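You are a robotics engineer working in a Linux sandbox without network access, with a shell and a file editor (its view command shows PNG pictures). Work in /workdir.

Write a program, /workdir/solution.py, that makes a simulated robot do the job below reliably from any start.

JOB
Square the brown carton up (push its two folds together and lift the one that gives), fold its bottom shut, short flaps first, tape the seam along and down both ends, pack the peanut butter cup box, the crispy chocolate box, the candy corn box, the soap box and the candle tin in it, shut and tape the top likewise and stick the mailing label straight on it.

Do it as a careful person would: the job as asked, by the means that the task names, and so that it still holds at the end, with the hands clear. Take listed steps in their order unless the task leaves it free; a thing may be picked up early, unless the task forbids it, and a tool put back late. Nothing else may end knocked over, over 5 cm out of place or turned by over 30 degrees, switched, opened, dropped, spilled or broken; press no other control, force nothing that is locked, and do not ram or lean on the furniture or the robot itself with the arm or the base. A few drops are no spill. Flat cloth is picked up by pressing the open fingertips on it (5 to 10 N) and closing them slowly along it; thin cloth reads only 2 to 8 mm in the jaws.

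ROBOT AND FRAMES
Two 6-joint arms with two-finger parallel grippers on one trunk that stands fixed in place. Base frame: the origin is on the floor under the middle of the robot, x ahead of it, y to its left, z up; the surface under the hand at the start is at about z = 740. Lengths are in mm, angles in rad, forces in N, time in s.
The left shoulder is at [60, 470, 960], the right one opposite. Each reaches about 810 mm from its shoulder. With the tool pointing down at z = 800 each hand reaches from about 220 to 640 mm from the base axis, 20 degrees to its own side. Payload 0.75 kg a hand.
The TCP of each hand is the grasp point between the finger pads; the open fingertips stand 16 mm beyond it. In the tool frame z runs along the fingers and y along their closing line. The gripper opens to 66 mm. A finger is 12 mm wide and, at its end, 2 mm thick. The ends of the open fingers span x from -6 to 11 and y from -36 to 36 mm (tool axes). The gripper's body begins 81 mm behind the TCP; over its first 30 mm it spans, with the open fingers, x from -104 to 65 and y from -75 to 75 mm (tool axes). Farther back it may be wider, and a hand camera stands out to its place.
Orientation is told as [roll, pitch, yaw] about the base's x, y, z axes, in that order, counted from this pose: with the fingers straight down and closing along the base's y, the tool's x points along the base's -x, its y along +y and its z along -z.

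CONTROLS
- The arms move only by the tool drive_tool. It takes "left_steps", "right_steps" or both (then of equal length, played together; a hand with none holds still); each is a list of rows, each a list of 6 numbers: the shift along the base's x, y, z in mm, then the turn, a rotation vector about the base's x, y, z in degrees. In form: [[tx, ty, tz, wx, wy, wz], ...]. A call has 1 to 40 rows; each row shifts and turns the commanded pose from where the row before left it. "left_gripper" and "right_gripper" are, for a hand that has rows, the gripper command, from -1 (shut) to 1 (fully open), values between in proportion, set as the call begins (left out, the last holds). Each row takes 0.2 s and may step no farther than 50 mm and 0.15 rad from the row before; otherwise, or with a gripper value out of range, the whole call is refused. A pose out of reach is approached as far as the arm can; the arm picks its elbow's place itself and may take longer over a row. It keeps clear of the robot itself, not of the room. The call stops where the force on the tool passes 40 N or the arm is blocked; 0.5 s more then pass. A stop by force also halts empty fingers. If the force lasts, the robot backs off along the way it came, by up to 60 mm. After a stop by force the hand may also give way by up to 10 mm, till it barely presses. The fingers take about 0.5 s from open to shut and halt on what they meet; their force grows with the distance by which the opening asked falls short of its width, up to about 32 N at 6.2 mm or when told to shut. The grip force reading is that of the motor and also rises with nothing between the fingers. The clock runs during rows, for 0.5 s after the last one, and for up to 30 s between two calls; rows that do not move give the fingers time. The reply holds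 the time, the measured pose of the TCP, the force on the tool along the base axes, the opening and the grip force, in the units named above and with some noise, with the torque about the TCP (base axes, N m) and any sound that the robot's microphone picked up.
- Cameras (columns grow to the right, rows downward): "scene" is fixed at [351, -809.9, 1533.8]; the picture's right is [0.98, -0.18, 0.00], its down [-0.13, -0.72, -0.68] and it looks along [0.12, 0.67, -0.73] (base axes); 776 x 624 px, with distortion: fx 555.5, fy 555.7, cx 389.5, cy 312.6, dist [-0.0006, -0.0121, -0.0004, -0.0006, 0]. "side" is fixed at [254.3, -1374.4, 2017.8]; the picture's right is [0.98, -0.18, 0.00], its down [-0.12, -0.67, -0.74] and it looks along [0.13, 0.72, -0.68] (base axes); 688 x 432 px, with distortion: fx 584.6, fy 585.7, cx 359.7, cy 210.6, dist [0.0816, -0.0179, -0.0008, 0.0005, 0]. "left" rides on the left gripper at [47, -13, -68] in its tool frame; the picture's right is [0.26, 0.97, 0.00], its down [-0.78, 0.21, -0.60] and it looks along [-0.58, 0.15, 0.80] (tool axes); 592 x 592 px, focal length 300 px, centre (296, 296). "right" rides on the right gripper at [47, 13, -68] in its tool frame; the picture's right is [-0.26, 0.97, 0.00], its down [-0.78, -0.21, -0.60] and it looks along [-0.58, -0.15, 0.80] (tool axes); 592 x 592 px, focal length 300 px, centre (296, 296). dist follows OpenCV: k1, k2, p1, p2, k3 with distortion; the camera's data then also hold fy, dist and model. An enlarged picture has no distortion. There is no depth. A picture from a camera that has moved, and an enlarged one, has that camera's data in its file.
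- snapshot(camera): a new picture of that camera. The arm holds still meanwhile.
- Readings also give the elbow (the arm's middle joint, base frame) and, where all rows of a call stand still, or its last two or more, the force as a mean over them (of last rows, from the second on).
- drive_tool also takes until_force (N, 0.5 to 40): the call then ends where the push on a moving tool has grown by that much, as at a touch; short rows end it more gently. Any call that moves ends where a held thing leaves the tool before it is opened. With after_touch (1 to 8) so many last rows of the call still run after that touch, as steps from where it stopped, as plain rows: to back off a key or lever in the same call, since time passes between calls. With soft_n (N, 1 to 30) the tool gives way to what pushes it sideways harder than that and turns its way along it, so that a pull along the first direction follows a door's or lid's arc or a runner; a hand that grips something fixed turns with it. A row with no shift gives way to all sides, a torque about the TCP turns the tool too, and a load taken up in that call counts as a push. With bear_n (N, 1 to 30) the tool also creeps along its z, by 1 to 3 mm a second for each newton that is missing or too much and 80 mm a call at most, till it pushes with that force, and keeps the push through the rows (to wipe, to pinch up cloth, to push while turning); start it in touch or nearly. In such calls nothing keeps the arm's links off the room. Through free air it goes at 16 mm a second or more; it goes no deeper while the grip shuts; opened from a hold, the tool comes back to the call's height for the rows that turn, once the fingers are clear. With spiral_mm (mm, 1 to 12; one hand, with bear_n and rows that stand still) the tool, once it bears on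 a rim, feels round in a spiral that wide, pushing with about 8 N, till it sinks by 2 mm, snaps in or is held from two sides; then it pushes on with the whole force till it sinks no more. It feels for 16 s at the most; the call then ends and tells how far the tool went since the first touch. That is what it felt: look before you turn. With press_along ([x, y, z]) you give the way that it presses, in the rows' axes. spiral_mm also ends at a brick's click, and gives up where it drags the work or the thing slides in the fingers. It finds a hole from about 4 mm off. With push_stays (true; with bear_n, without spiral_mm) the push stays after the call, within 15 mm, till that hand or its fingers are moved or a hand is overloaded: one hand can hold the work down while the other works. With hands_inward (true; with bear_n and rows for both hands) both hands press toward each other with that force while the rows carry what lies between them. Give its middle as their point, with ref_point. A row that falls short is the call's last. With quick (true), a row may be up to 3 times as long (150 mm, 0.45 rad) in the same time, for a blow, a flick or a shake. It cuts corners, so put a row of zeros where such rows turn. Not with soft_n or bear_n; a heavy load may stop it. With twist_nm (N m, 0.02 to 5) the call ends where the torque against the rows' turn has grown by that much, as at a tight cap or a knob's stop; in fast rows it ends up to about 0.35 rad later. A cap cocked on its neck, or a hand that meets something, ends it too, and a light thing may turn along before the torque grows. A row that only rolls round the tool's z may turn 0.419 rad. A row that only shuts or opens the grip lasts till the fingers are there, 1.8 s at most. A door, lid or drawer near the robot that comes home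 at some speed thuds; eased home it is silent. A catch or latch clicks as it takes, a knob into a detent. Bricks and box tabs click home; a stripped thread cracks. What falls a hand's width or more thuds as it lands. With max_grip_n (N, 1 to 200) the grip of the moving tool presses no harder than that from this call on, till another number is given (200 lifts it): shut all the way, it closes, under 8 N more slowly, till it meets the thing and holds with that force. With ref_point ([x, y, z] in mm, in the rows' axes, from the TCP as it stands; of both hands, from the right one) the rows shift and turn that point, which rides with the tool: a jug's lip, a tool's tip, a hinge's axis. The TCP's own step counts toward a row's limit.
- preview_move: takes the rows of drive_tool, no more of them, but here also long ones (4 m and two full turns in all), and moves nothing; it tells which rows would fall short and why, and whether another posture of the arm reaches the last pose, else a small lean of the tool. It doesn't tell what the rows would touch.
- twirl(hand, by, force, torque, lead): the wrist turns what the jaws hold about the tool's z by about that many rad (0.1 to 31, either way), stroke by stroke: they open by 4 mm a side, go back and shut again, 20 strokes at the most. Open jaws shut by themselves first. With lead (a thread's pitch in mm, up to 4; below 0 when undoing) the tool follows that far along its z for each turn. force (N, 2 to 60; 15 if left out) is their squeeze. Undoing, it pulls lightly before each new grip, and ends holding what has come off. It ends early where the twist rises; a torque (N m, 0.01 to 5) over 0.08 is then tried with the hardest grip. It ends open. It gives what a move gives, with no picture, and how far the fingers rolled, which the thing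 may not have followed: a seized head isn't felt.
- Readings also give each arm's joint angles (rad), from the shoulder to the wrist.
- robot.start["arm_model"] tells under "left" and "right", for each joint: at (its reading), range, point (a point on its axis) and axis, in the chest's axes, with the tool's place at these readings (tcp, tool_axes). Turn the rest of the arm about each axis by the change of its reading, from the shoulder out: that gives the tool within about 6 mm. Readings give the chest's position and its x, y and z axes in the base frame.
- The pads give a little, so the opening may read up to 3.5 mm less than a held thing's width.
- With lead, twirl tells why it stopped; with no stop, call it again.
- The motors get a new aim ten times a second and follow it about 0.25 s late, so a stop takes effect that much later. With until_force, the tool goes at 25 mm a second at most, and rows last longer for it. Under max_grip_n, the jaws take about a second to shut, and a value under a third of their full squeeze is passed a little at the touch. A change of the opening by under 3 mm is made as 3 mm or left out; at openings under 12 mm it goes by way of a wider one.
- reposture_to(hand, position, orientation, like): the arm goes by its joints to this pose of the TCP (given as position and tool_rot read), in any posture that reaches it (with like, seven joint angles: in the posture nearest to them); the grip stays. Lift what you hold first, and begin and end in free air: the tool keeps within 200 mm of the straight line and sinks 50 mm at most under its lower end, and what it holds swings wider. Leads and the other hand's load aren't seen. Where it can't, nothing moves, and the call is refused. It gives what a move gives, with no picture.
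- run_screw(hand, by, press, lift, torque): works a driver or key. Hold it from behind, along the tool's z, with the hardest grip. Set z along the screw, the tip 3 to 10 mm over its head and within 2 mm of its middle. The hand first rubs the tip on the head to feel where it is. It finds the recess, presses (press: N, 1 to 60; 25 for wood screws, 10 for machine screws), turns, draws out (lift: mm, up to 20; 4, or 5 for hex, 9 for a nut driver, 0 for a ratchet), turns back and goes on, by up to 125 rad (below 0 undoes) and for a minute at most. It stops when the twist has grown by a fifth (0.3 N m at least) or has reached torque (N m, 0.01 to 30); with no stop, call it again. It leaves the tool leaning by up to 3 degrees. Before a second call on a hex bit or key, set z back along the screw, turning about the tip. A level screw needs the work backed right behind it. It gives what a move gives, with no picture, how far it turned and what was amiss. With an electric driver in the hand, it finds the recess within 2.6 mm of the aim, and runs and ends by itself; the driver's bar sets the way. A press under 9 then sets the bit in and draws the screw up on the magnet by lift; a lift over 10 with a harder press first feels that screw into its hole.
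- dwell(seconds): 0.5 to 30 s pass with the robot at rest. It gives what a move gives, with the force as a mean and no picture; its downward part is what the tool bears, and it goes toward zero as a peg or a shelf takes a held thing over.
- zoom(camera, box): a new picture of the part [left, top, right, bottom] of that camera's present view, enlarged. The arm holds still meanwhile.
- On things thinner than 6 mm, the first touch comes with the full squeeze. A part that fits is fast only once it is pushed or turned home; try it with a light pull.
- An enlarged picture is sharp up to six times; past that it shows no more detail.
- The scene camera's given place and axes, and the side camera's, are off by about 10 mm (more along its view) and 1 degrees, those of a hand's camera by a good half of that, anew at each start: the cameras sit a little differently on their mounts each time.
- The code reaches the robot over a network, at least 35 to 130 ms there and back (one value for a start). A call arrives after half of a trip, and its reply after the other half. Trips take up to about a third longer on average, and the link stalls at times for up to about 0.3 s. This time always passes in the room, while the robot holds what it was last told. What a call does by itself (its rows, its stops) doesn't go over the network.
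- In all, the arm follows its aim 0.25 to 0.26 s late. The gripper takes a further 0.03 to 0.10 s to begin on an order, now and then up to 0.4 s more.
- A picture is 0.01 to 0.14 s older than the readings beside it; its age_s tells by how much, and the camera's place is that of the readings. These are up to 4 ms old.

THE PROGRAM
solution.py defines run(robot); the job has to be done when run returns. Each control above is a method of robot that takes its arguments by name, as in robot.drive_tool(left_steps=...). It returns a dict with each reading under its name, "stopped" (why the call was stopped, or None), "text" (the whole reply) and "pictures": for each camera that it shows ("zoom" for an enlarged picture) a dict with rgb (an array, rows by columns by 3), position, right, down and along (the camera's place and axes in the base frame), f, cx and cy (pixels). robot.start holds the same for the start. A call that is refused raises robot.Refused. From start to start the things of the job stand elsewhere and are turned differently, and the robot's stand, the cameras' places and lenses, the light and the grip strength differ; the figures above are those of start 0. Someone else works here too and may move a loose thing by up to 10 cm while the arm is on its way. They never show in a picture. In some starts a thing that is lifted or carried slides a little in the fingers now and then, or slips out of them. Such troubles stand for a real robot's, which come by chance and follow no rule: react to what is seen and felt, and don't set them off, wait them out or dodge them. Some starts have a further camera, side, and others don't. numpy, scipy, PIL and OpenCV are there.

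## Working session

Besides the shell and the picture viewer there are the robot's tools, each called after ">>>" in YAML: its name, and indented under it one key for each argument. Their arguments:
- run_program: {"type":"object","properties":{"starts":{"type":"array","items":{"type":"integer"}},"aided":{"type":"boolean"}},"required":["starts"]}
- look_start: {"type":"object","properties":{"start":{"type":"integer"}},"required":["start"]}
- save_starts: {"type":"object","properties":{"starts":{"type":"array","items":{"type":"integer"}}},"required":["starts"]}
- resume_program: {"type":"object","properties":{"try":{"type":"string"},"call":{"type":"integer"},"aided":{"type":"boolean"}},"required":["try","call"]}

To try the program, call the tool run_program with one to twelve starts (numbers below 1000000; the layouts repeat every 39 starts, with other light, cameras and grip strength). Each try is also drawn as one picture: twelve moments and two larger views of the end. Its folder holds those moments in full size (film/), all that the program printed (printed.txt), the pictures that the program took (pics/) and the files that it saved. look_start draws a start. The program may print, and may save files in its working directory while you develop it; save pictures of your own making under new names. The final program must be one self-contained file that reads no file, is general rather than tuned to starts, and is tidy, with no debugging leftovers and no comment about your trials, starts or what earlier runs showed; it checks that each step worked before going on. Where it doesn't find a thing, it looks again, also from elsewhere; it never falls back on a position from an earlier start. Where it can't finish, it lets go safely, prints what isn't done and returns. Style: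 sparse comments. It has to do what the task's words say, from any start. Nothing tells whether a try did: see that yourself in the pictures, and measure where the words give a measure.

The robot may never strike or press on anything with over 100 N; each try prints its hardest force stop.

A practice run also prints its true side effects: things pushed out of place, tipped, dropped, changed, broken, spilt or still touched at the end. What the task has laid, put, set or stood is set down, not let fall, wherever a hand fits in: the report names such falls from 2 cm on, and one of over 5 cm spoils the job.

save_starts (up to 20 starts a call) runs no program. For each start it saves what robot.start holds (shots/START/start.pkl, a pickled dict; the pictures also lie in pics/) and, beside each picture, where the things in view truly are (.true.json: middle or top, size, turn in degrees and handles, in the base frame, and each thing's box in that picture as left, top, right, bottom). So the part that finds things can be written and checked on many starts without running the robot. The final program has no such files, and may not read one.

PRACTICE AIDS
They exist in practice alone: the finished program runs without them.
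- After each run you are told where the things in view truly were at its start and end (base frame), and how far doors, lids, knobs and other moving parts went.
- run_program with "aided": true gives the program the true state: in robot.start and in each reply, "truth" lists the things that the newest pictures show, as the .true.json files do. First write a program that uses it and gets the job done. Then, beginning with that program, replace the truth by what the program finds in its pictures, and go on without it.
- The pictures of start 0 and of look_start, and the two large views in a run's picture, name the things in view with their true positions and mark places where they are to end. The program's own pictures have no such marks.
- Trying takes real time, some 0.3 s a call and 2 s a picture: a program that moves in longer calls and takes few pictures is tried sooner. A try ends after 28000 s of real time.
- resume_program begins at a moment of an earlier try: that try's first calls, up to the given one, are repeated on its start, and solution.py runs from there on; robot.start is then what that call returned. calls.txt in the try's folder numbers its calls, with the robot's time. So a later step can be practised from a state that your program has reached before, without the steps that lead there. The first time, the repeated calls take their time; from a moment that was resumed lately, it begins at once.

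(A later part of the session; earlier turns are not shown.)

```bash
cd /workdir && cat src/c2_vision.py; cat dev/h.py; cat exp/full.py; cat lg; cat build.py
```

```text
# ---------------------------------------------------------------- cameras

# Logarithms of red to green, blue to green and brightness, each less that of the table.
PALETTE = {'wood': (0, 0, 0), 'grey': (-0.18, 0.27, 0), 'white': (-0.2, 0.33, 0.55), 'dark': (-0.19, 0.37, -0.9),
           'orange': (0.44, -0.42, -0.3), 'teal': (-0.9, 0.26, -0.55), 'green': (-0.31, 0.11, 0.21),
           'yellow': (-0.01, -1.03, -0.17), 'purple': (-0.04, 0.72, -0.3)}
FINGERTIP = vec([-1, 33, 15.1], [9, 33, 15.1], [9, 34.5, 15.1], [-1, 34.5, 15.1])


def tints(rgb):
    r, g, b = np.moveaxis(np.log(np.float32(rgb) + 10), -1, 0)
    return np.stack([r - g, b - g, (r + g + b) / 3], -1)


def sample(image, at):
    """The image's values at these pixels; zero outside it."""
    return cv2.remap(image, np.float32(at.real), np.float32(at.imag), cv2.INTER_LINEAR)


class View:
    """A picture of a hand's camera, with the joint angles at which it was taken. Pixels are complex numbers."""

    def __init__(self, arm, picture):
        self.hand, self.rgb, self.opening = arm.hand, picture['rgb'], arm.opening
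        self.f, self.middle = picture['f'], complex(picture['cx'] - 0.5, picture['cy'] - 0.5)
        axes = Rotation.from_matrix(np.column_stack([picture[k] for k in ('right', 'down', 'along')])).as_matrix()
        tool = placed(vec(*picture['position']), axes @ MOUNT_AXES[self.hand].T, point=MOUNT_AT[self.hand])
        self.angles = inverse(self.hand, tool, arm.angles)
        self.adjust(arm.true)

    def adjust(self, true):
        self.tool = true.forward(self.angles + true.offsets)
        self.eye = self.tool @ true.mount

    def within(self, frame):
        """The same picture, with the camera's pose told in another frame."""
        view = copy.copy(self)
        view.eye = frame.reverse @ self.eye
        return view

    def pixels(self, x, y, z):
        return (x + 1j * y) / np.maximum(z, 1) * self.f + self.middle

    def project(self, points):
        return self.pixels(*np.moveaxis((points - self.eye.p) @ self.eye.R, -1, 0))

    def rays(self, pixels):
        """Directions in the camera's own axes."""
        d = (pixels - self.middle) / self.f
        return np.column_stack([d.real, d.imag, np.ones(len(d))]) / np.hypot(abs(d), 1)[:, None]

    def prepare(self, fingers, wood):
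        """Works out the picture's lines at five scales, as harmonics of their direction, and its colours."""
        self.free = 1 - np.float32(cv2.dilate(fingers, np.ones((9, 9)))) * (self.opening > 60)
        self.tints, self.likenesses = tints(cv2.pyrDown(self.rgb)) - wood, {}
        smooth = cv2.GaussianBlur(np.log(np.float32(self.rgb) + 16), (0, 0), 1)
        slopes = (((cv2.Sobel(smooth, -1, 1, 0) + 1j * cv2.Sobel(smooth, -1, 0, 1)) / 8) ** 2).mean(2)
        strength, across = np.sqrt(abs(slopes)), np.exp(0.5j * np.angle(slopes))
        grid = np.add.outer(1j * np.arange(slopes.shape[0]), np.arange(slopes.shape[1]))
        crest = (strength >= sample(strength, grid + across)) & (strength > sample(strength, grid - across))
        floor = 0.004 + np.minimum(cv2.GaussianBlur(strength, (0, 0), 9), 0.03)
        weight = crest * self.free * np.clip((strength - floor) / 0.016, 0, 1)
        lines = np.complex64(np.dstack([-weight * across ** 2, weight * across ** 4])).view(np.float32)
        self.lines = [2.5 * cv2.GaussianBlur(lines, (0, 0), 1)]
        for _ in range(4):
            self.lines.append(2 * cv2.pyrDown(self.lines[-1]))
        return self

    def line_at(self, at, way, level=0):
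        """Near 1 where a line runs that way through the pixel."""
        turn, lines = (way + 1e-9) / (way + 1e-9).conj(), sample(self.lines[level], at / 2 ** level).view(np.complex64)
        return np.clip((lines[..., 0] / turn + lines[..., 1] / turn ** 2).real / 2, -0.2, 1)

    def colour_at(self, at, colour):
        """Near 1 where the pixel is more like that colour than like the others."""
        if not self.likenesses:
            odds = {name: np.exp(-(((self.tints - tint) / (0.15, 0.2, 0.42)) ** 2).sum(2) / (1 + 2 * norm(tint[:2]) ** 2))
                    for name, tint in PALETTE.items()}
            total = sum(odds.values()) + 0.002
            self.likenesses.update({name: np.float32(self.free[::2, ::2] * odd / total) for name, odd in odds.items()})
        return sample(self.likenesses[colour], at / 2)


def fingers_in(views):
    """Where the open fingers are in the pictures of one hand: they stay dark in nearly all of them."""
    bright = np.sort([view.rgb.max(2) for view in views], axis=0)[-2]
    return cv2.medianBlur(np.uint8(bright < 0.45 * np.percentile(bright, 75)), 5)


def wood_in(views, fingers):
    """The colour of the table's middle, as one hand's camera shows it."""
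    points = np.stack(np.meshgrid(np.arange(380, 620, 8), np.arange(-200, 200, 8), TABLE), -1).reshape(1, -1, 3)
    found = [sample(view.rgb, view.project(points))[sample(1 - fingers, view.project(points)) > 0] for view in views]
    return np.median(tints(np.concatenate(found)), axis=0)


def match_misfit(views, fingers):
    """A function that gives, in pixels, how far the views disagree on the points that they have in common."""
    sift, found, rows = cv2.SIFT_create(1200, contrastThreshold=0.02), [], []
    for view in views:
        mask = 1 - cv2.dilate(fingers[view.hand], np.ones((11, 11)))
        points, looks = sift.detectAndCompute(cv2.cvtColor(view.rgb, cv2.COLOR_RGB2GRAY), mask)
        found.append((view.rays(np.array([complex(*point.pt) for point in points])), looks))
    for (i, (rays_a, a)), (j, (rays_b, b)) in itertools.combinations(enumerate(found), 2):
        rows += [np.r_[i, j, rays_a[best.queryIdx], rays_b[best.trainIdx]]
                 for best, second in cv2.BFMatcher().knnMatch(a, b, k=2) if best.distance < 0.7 * second.distance]
    rows = np.array(rows)
    i, j = rows[:, :2].astype(int).T

    def misfit():
        C, R = np.array([view.eye.p for view in views]), np.array([view.eye.R for view in views])
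        a, b = np.einsum('nij,nj->ni', R[i], rows[:, 2:5]), np.einsum('nij,nj->ni', R[j], rows[:, 5:])
        normal_a, normal_b = np.cross(C[j] - C[i], a), np.cross(C[j] - C[i], b)
        return views[0].f * (normal_a * b).sum(1) / np.sqrt((normal_a ** 2 + normal_b ** 2).sum(1))
    return misfit


def fingertip_misfit(view, fingers, side):
    """A function that gives, in pixels, how far a fingertip's outline lies from where it is expected."""
    def corners(back=ZERO):
        return view.project(view.tool.p + ((FINGERTIP + back) * (1, side, 1)) @ view.tool.R.T)
    way = corners().mean() - corners(vec(-4, 7, -36)).mean()
    ways = way / abs(way) * np.exp(1j * np.radians([-45, -15, 15, 45]))
    dark = np.argwhere(fingers) @ (1j, 1)
    extent = (dark[abs(dark - corners().mean()) < 75, None] / ways).real.max(0)
    return lambda: (corners()[:, None] / ways).real.max(0) - extent


def outline_misfit(view, model, place):
    """A function that gives, in pixels, how far the thing's edges lie from the picture's lines when it is shifted."""
    edges = model.seen_edges(place.local(view.eye.p))[::2]
    if not len(edges):
        return lambda shift: []
    at, ahead = view.project(place.world(edges)).T
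    across, offsets = 1j * (ahead - at) / (abs(ahead - at) + 1e-9), np.arange(-4, 4.1, 0.25)
    strength = view.line_at(at[:, None] + across[:, None] * offsets, (ahead - at)[:, None])
    best = (strength * np.exp(-offsets ** 2 / 24)).argmax(1)
    keep = (strength[np.arange(len(best)), best] > 0.55) & (abs(offsets[best]) < 4)
    points, at, across = edges[keep, 0], (at + across * offsets[best])[keep], across[keep]
    return lambda shift: ((view.project(Place(*(place.values + shift)).world(points)) - at) / across).real


def calibrated(views, fingers, start, things=()):
    """Calibrations that make the views agree with each other, with the fingertips and with the (model, place) given."""
    matched = match_misfit(views, fingers)
    tips = [fingertip_misfit(next(view for view in views if view.hand == h), fingers[h], side)
            for h in HANDS for side in (1, -1)]

    def adjust(x):
        true = {h: Calibration(h, errors) for h, errors in zip(HANDS, np.split(x[:36], 2))}
        for view in views:
            view.adjust(true[view.hand])
        return true, x[36:].reshape(-1, 3)

    def misfit(x):
        shifts = adjust(x)[1] - before
        return np.concatenate([matched()] + [outline(shifts[k]) for k, outline in outlines])

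    x = np.r_[start['left'].errors, start['right'].errors, np.zeros(3 * len(things))]
    for scale in (2, 1.5, 1, 0.7, 0.5, 0.5) if things else (20, 12, 6, 3, 1.5, 1, 0.7, 0.5):
        before = adjust(x)[1]
        outlines = [(k, outline_misfit(view, model, Place(*(place.values + before[k]))))
                    for k, (model, place) in enumerate(things) for view in views]
        weight = 0.5 / scale / (1 + (misfit(x) / scale) ** 2)
        x = least_squares(lambda x: np.r_[misfit(x) * weight, x[:36], x[36:] / 100, np.ravel([tip() for tip in tips])],
                          x, max_nfev=4).x
    true = adjust(x)[0]
    if (abs(matched()) < 1).sum() < 200:
        raise Trouble('the pictures of the hands do not agree')
    return true
"""harness: the real Job with logs; with aided runs also errors against the truth"""
import re,sys,os,pickle,time,traceback
from sol import *
import sol
from truth import *
np.set_printoptions(precision=1, suppress=True, linewidth=220)
LOG=open('log.txt','a')
def log(*a): print(*a,file=LOG,flush=True)
sol.print=lambda *a: (log('  PRINT',*a),print(*a))
NOW=[None]
def rigid(A,B):
    a,b=A@(1,1j),B@(1,1j); r=((b-b.mean())*(a-a.mean()).conj()).sum(); r/=abs(r); t=b.mean()-r*a.mean()
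    return Place(t.real,t.imag,np.degrees(np.angle(r)))
def carry(F,p): return Place(*F.world(p.c)[:2],p.yaw+F.yaw)
def wrapped(name,after):
    f=getattr(sol,name)
    def g(*a,**k):
        r=f(*a,**k); after(r,*a); return r
    setattr(sol,name,g)
def _found(p,views,model,guess,reach,turn,name,*a):
    s=NOW[0]
    if not s.bench: return
    T=s.seen; t=next((t for t in TREATS if t.name==name),None)
    q=true_treat(T,t) if t else true_gun(T) if name=='tape gun' else true_label(T)
    e=''
    if q and s.F: q=carry(s.F,q); d=q.local(p.c)[:2]; y=wrap(p.yaw-q.yaw,180)*(name!='candle tin'); e=f'err{d} {y:.1f}' if norm(d)>3.5 or abs(y)>2 or 'label' in name else ''
    sup=support(views,model,p); mv=norm(p.c-guess.c)
    if e or mv>6 or sup<0.55 or s.verbose: log(f'  [{s.count}] {name[:9]} moved{guess.local(p.c)[:2]} {wrap(p.yaw-guess.yaw,180):.0f} s{sup:.2f}',e)
wrapped('found',_found)
wrapped('grasp_in',lambda g,*a: log(f'  grasp {g.pivot:.1f} {g.slide}'))
wrapped('hold_in',lambda h,*a: log('  hold',h.p-ON_LABEL.p,f'{np.degrees(to_rotvec(h.R@ON_LABEL.R.T))}'))
wrapped('bare_spots',lambda n,*a: log('  bare',n))
wrapped('fitted_carton',lambda r,*a: setattr(NOW[0],'share',max(r[1],NOW[0].share)))
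class Stop(Exception): pass
class Watch(Job):
    verbose=False; until=None; F=None; share=0; peeks=False
    def __init__(s,robot,run=None,call=0):
        os.makedirs('st',exist_ok=True); os.makedirs('vw',exist_ok=True); s.count=call; s.seen={}; s.all={}; s.time=0; s.sounds=[]; NOW[0]=s
        if run: s.__dict__.update(pickle.load(open(f'/workdir/runs/{run}/st/{call}','rb'))); s.robot=robot
        else:
            Job.__init__(s,robot); s.cams={c:{**{k:v for k,v in p.items() if k!='rgb'},'shape':p['rgb'].shape} for c,p in robot.start['pictures'].items()}
        s.reply=robot.start
    def save(s): pickle.dump({k:v for k,v in s.__dict__.items() if k not in('robot','reply','until','verbose','peeks')},open(f'st/{s.count}','wb'))
    def drive(s,paths,**k):
        try: Job.drive(s,paths,**k)
        finally:
            with open('rec.pkl','ab') as f:
                fr=[x for x in traceback.extract_stack() if x.filename.endswith('sol.py') and x.name in vars(Job)]
                for h in paths:
                    a=s.arms[h]; g=paths[h][-1]
                    pickle.dump(dict(n=s.count,h=h,q=a.angles,tip=a.tip,goal=g.at(a.point),F=g.F,R=a.pose.R,GR=g.R,force=s.reply.get(h+'_force'),opening=a.opening,trim=a.trim,heard=s.reply.get('heard'),
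                        box=s.box and s.box.values,where='/'.join(x.name for x in fr[-2:]),line=fr[-1].lineno if fr else 0,t=s.time),f)
    def call(s,control,**k):
        r=Job.call(s,control,**k); s.count+=1
        if control!='snapshot': s.reply=r; s.time=r['time']; s.seen={}
        s.seen.update(names(r.get('truth'))); s.all.update(s.seen); s.truth=r.get('truth')
        if r.get('stopped'): log('  STOP',s.count,'/'.join(x.name for x in traceback.extract_stack() if x.name in vars(Job) and x.name[:4]!='work'),r['stopped'][:110])
        if control!='snapshot':
            odd=[l for l in r['text'].split('\n') if l.strip() and not re.match(r'(time|left_|right_|(left|right) joints allow|chest|heard|truth|stopped in|stops so far)',l.strip())]
            if odd and not r.get('stopped'): log('  TEXT',s.count,'/'.join(x.name for x in traceback.extract_stack() if x.name in vars(Job) and x.name[:4]!='work'),' / '.join(odd).replace('out of reach, approached as far as the arm can','OOR')[:170])
            if s.verbose: open('texts.txt','a').write(f"#{s.count} {[k for k in r]}\n{r['text']}\n")
        if r.get('heard'): s.sounds.append(f"{s.count}:{r['heard'].replace('rip','r').replace(', ','').replace('snap','S')}")
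        return r
    def snapshot(s,h):
        v=Job.snapshot(s,h); v.n=s.count
        pickle.dump(({k:x for k,x in v.__dict__.items() if k!='rgb'},s.truth,s.carton,s.expected,s.kinds),open(f'vw/{s.count:03d}','wb')); return v
    def inspect(s):
        s.share=0; e=s.expected; kinds=s.kinds
        try: V=Job.inspect(s)
        except Trouble: log('  unseen',f's{s.share:.2f}'); raise
        c=s.carton; T=s.seen
        if s.F is None and s.all:
            A=s.all; Q=[(true_treat(A,t),p) for t,p in s.bench.treats.items()]+[(true_label(A),s.bench.label),(true_box(A,'flat',None)[0],e.place)]
            Q=[(a.c[:2],b.c[:2]) for a,b in Q if a]; s.F=rigid(*map(np.array,zip(*Q))); log('  frame',s.F,'edge',s.bench.edge)
        o=f'  [{s.count}] {c.shape[:4]} {c.place.values} d{e.place.local(c.place.c)[:2]} {c.place.yaw-e.place.yaw:.0f} sl{c.slant:.0f} '+' '.join(f'{k[0][0]}{k[1][0].upper()}{c.angles[k]:.0f}' for k in FLAPS if k[0] in kinds)+f' s{s.share:.2f}'+'*'*(len(V)//2-1)
        try: r=s.F and true_box(T,c.shape,c.place)
        except Exception: r=None
        if r:
            q=carry(s.F,r[0]); d=q.local(c.place.c)[:2]; y=wrap(c.place.yaw-q.yaw,180); w=T.get(C+' left wall',{}).get('now',c.slant)
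            if norm(d)>3 or abs(y)>1.5 or min(abs(w-c.slant),abs(180-w-c.slant))>4: o+=f' ERR{d} {y:.1f} wall{w:.0f}'
            o+=''.join(f' TRUE {k[0][0]}{k[1][0].upper()}{v:.0f}' for k,v in r[1].items() if k[0] in kinds and abs(v-c.angles[k])>5 and not(k[0]=='long' and v>85))
        if norm(e.place.c-c.place.c)>2 or kinds or 'ERR' in o or s.share<.3 or s.verbose: log(o)
        return V
    def work_on(s,name,action):
        if s.until and s.until in name and not s.attempt: raise Stop
        s.save(); log(f'-- {name}{" #%d"%s.attempt*bool(s.attempt)} @{s.count} t={s.time:.0f}'); s.sounds=[]
        Job.work_on(s,name,action)
        if s.sounds: log('  heard',' '.join(s.sounds)[:500])
        if s.peeks: s.peek(name.replace(' ','_').replace("'",''))
    def let_go(s):
        s.status('let_go'); Job.let_go(s)
    def go(s,until=None):
        s.until=until
        try: r=s.work(); log('END',r or 'DONE',f'@{s.count} t={s.time:.0f}')
        except Stop: s.save(); log('END until',s.count)
        except Exception: log('END crash',traceback.format_exc()[-900:])
    def status(s,tag='',hands=HANDS):
        t=f'  [{s.count}] {tag}'
        for h in hands:
            a=s.arms[h]; t+=f' | {h[0]} {a.tip} e{-a.error} F{np.array(s.reply.get(h+"_force",0))} o{a.opening}'
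        log(t)
    def peek(s,tag='',cam='scene',at=(430,0,830),r=330):
        c=s.cams[cam]; P=(vec(*at)-c['position'])@np.column_stack([c['right'],c['down'],c['along']]); u=P[:2]/P[2]*c['f']+(c['cx'],c['cy']); k=r*c['f']/norm(P); H,W=c['shape'][:2]
        box=[int(max(0,u[0]-k)),int(max(0,u[1]-k*.8)),int(min(W,u[0]+k)),int(min(H,u[1]+k*.8))]
        r=s.robot.zoom(camera=cam,box=box); s.count+=1
        cv2.imwrite(f'p{s.count:03d}_{tag}.png',r['pictures']['zoom']['rgb'][:,:,::-1]); s.seen.update(names(r.get('truth')))
def run(robot):
    Watch(robot).go()
#!/bin/bash
# lg RUN [grep-pattern]: filtered log
grep -v "stops so far: [0-9]*\(, the hardest at [0-9]* N\)\?$" /workdir/runs/$1/log.txt | grep -v "\] let_go" | sed 's/; the commanded pose is now.*//; s/ (the readings are.*//; s/Trying to [^:]*: //' | grep "${2:-.}" | cut -c1-230
"""build.py final | build.py <experiment file>"""
import sys,glob,shutil
src=''.join(open(f).read() for f in sorted(glob.glob('/workdir/src/*.py')))
open('/workdir/dev/sol.py','w').write(src)
if len(sys.argv)>1:
    if sys.argv[1]=='final': open('/workdir/solution.py','w').write(src)
    else: open('/workdir/solution.py','w').write("import sys; sys.path.insert(0,'/workdir/dev')\nfrom h import *\n"+open(sys.argv[1]).read())
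```

```bash
cd /workdir && cp -r src src_bak_0200 && sed -n 270,285p src/f_job.py && cat dev/t3.py && cat dev/t7.py && cat dev/sim.py
```

```text
    # ------------------------------------------------------------ taping

    def take_gun(self):
        right, plain, model = self.arms['right'], Grasp(), gun_model()
        self.swing({'right': plain.lying(self.bench.gun, 150)})
        self.bench.gun = found(self.look(['right']), model, self.bench.gun, 130, 45, 'tape gun')
        for _ in range(3):
            gun = self.bench.gun
            self.move({'right': plain.lying(gun, 60)})
            self.settle(['right'])
            self.bench.gun = found(self.look(['right']), model, gun, 130, 45, 'tape gun')
            if self.bench.gun.near(gun, 8, 4):
                break
        gun = self.bench.gun
        self.move({'right': plain.lying(gun, 40)}, speed=12)
import sys; sys.path.insert(0,'/workdir/dev')
from sim import *
for n in range(39):
    B,flat=bench(n); spot=B.spot_for_bottom(); f=B.spot_for_flat(flat,spot); f=B.spot_for_flat(f,spot); sh=B.shift_for_tube(f,spot)
    S=[];R=[]
    for a in (2,22,40,60,76,80,90,110,137):
        p=raising(f.moved(0,-np.interp(a,[28,77],[0,sh])),a); S.append(stretch('right',p)); R.append(joint_room(inverse('right',p)))
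    L=[stretch('left',backing(f.moved(0,-np.interp(a,[28,77],[0,sh])),a)) for a in (2,60,90)]
    if max(S)>575 or min(R)<.15 or max(L)>580: print(n,flat,'->',f,f'sh{sh:.0f}',np.array(S).round(),f'{min(R):.2f}',np.round(L), spot)
import sys; sys.path.insert(0,'/workdir/dev')
from sim import *
G=Grasp(10,vec(5,0,1))
seen=set()
for n in range(39):
    B,flat=bench(n); out=''
    for spot,rim in((B.spot_for_bottom(),927),(B.spot_for_packing(),843)):
        top=rim+2; z=top+12.5
        box=B.spot_for_taping(spot,rim)
        pts=[(-147,top-46,-15),(-136,top-10,-12),(148,z+8,42),(147,top-12,50),(136,top-48,48)]
        S=[stretch('right',G.rolling(box,*p)) for p in pts]; M=[shoulder_moment('right',inverse('right',G.rolling(box,*p)),G.loads) for p in pts]
        out+=f' {box.values.round().astype(int)} st{max(S):.0f} M{(np.array(M)*100).round().astype(int)} room{max(B.room_to_stand(box,65)):.0f}'
    if out not in seen: print(n,out)
    seen.add(out)
"""kinematic + collision dry run of the job: sim.py [starts]"""
import sys,os; sys.path.insert(0,'/workdir/dev')
from sol import *
import sol, lay, inspect as insp
np.set_printoptions(precision=1, suppress=True, linewidth=220)
def bench(s):
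    L=lay.layout(s); lab=Place(*L['label'][:2],L['tyaw']); T={t:Place(*u['centre'][:2],u['yaw']) for t,u in zip(TREATS,L['treats'])}
    return Bench(Place(edge(s),0,0),[(lab.moved(-5,74),TOOL_BOARD),(T[TREATS[0]].moved(-95,-45),TREAT_BOARD)],lab.moved(135,93),lab,T),Place(*L['c'][:2],L['yaw'])
def edge(s):
    import json; return json.load(open('/workdir/dev/edges.json'))[str(s)]
def boxpts(lo,hi,n=(3,3,2)): return np.array(list(itertools.product(*[np.linspace(a,b,k) for a,b,k in zip(lo,hi,n)])))
BODY=[((-34,-75,-100),(25,75,-72)),((-113,-25,-140),(-60,25,-92)),((25,-12,-96),(65,25,-73)),((-35,-35,-230),(35,35,-100))]
def handpts(o):
    f=[(x,s*(o/2+y),z) for s in(1,-1) for x,y,z in((-1,1.5,16),(9,1.5,16),(-14,12,-20),(17,12,-12),(-27,26,-55),(24,20,-38),(29,26,-52))]
    return np.vstack([f]+[boxpts(*b,(3,5,2) if i==0 else (3,2,3)) for i,b in enumerate(BODY)])
GUN=np.array([ROLL_AT+(54*cos(a),54*sin(a),z) for a in range(0,360,30) for z in(-27,27)]+[(x,y,z) for x in(-294,-230) for y in(23,43) for z in(-15,15)]+[(0,0,-25),(0,0,25),(-12,25,25),(-12,25,-25)])
def depth(P,lo,hi): return np.minimum(P-lo,np.array(hi)-P).min(1).max()
sol.carton_in=lambda v,e,b,k:e; sol.found=lambda v,m,g,*a:g; sol.grasp_in=lambda *a:Grasp(10,vec(5,0,4)); sol.hold_in=lambda *a:Pose(ON_LABEL.p-(8,6,0),ON_LABEL.R); sol.bare_spots=lambda *a:0; sol.print=lambda *a:0
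class Mock:
    def __init__(s,n):
        import pickle; s.start=pickle.load(open(f'/workdir/shots/{n}/start.pkl','rb')); s.t=0; s.o=by_hand(lambda h:66); s.calls=0; s.pics=0
class Sim(Job):
    def __init__(s,n):
        s.n=n; super().__init__(Mock(n)); s.issues={}; s.B,s.flat=bench(n); s.target=None; s.notes=[]
    def where(s): return next(f'{f.function}@{f.lineno}' for f in insp.stack(0) if f.function in vars(Job) and f.function not in('approach','rise','roll','pat','look','lay','face_wall'))+':'+s.carton.shape[:3]
    def issue(s,k,v):
        k=s.w+' '+k; s.issues[k]=max(s.issues.get(k,-1e9),v)
    def call(s,c,**k):
        s.robot.calls+=1; s.robot.t+=k.get('seconds',0); return dict(stopped=None)
    def look(s,hands=HANDS): s.robot.pics+=len(hands); return [type('V',(),dict(tool=None))]*2
    def reposture(s,h,goal,near=None): a=s.arms[h]; a.goal=goal; a.q=a.angles=inverse(h,goal,near); a.sent=a.command(goal,a.q); a.adrift=False
    def survey(s):
        for h in HANDS: s.reposture(h,station(h,0))
        for i in range(len(STATIONS)): s.swing(by_hand(lambda h:station(h,i,int(os.environ.get('ROUND',0)))))
        s.bench=s.B; s.carton=s.expected=s.carton._replace(place=s.flat); s.gun_home,s.spot=s.bench.gun,s.bench.spot_for_bottom(); s.inspect()
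    def inspect(s):
        f=insp.stack(0)[1].function
        if f in('twist','slide_flat','tip_over','tip_up'): s.notes.append(f[:5]+str(s.expected.place))
        return Job.inspect(s)
    def pick(s,t,l): s.target=t; Job.pick(s,t,l)
    def work_on(s,n,a): a()
    heard=property(lambda s:'snap'+'rip'*20,lambda s,v:None)
    def drive(s,paths,**k):
        s.w=s.where(); n=len(next(iter(paths.values()))); s.robot.t+=n*.2+.6; s.robot.calls+=1
        for h in paths:
            if h+'_gripper' in k:
                o=(k[h+'_gripper']+1)*33
                if o==0 and 'take_gun' in s.w: o=22
                if o==0 and 'pick' in s.w: o=s.target.width
                s.arms[h].opening=o
        for i in range(n):
            for h in paths:
                a=s.arms[h]; q0=a.q; sent=a.sent; g=paths[h][i]
                q=inverse(h,g,a.q); a.goal,a.q,a.angles=g,q,q
                if np.abs(q-q0).max()>.3: s.issue(h[0]+' jump',np.abs(q-q0).max())
                if joint_room(q)<.08: s.issue(h[0]+f' limit{np.argmin(np.minimum(q-LOWEST,HIGHEST-q))+1}',-joint_room(q))
                if q[4]<.15: s.issue(h[0]+' q5',-q[4])
                if stretch(h,g)>590: s.issue(h[0]+' reach',stretch(h,g))
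                M=shoulder_moment(h,q,a.loads)
                if M>1.51: s.issue(h[0]+' M',M*100)
            if s.bench is None: continue
            P={h:a.goal.p+handpts(a.opening)@a.goal.R.T for h,a in s.arms.items()}
            if s.grasp: g=s.arms['right'].goal; P['gun']=g.at(s.grasp.roller)+GUN@(g.R@s.grasp.R).T
            B=s.bench
            obs=[('platform',Place(0,0,0),(-300,-700,700),(178,700,832)),('feeder',B.label,(-33,-60,740),(85,60,821)),('card',B.edge,(480,-300,740),(670,400,760))]+[('card',B.edge,(480+.36*z,-300,740),(610,400,740+z)) for z in(70,140,200,265)]
            if not s.grasp: obs+=[('roll',B.gun,(-159,36,740),(-59,80,804)),('roll',B.gun,(-131,8,740),(-87,108,804)),('roll',B.gun,(-147,20,740),(-71,96,804)),('handle',B.gun,(-294,23,740),(-167,43,790))]
            obs+=[(t.name[:4],p,(-t.length/2,-t.width/2,740),(t.length/2,t.width/2,746+t.height)) for t,p in B.treats.items() if not(t is s.target and s.w[:4] in('pick','pack','put_'))]
            free=[f.function for f in insp.stack(0)[:6]]
            if 'swing' in free or s.w[:4] in('take','retu','pick','put_','seek'):
                H=s.clear_height()-25; hf={'flat':(137,205),'tube':(137,124),'on its side':(137,124)}.get(s.carton.shape,FOOTPRINT)
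                if s.w[:4] not in('insp',) and s.carton.shape!='flat' and len(paths)+(s.w[:4]!='fold')>1: obs.append(('carton',s.box,(-hf[0],-hf[1],740),(*hf,H if not(s.w[:3] in('lab','run','ret','wit')) else s.rim+2)))
            for h,p in P.items():
                if i%2 and i<n-1: continue
                for name,pl,lo,hi in obs:
                    if name=='carton' and h=='gun' and s.w[:3]=='wit': continue
                    if name in('handle','roll') and s.w[:4] in('take','retu') and h=='right': continue
                    d=depth(pl.local(p),lo,hi)
                    if d>-3: s.issue(f'{h[0]} hits {name}',d)
                if p[:,2].min()<738: s.issue(h[0]+' table',740-p[:,2].min())
                o='left' if h!='left' else 'right'; g=s.arms[o].goal; loc=(p-g.p)@g.R
                d=max(depth(loc,*b) for b in BODY+[((-20,-s.arms[o].opening/2-12,-72),(20,s.arms[o].opening/2+12,10))])
                if d>-8: s.issue(h[0]+' hits other hand',d)
    def settle(s,*a,**k): s.robot.t+=.8; s.robot.calls+=1
if __name__=='__main__':
    import time; tot={}
    for n in [int(a) for a in sys.argv[1:] if a.isdigit()] or range(39):
        t0=time.time(); j=Sim(n)
        assert not j.work()
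        if '-v' in sys.argv: print(n,f't={j.robot.t:.0f} calls={j.robot.calls} pics={j.robot.pics} cpu={time.time()-t0:.0f}',j.flat,*[x.replace(' turned','') for x in j.notes])
        for k,v in j.issues.items(): tot.setdefault(k,[]).append((v,n))
    for k,v in sorted(tot.items()): print(k,len(v),' '.join(f'{n}:{x:.3g}' for x,n in sorted(v)[::-1][:7]))
```

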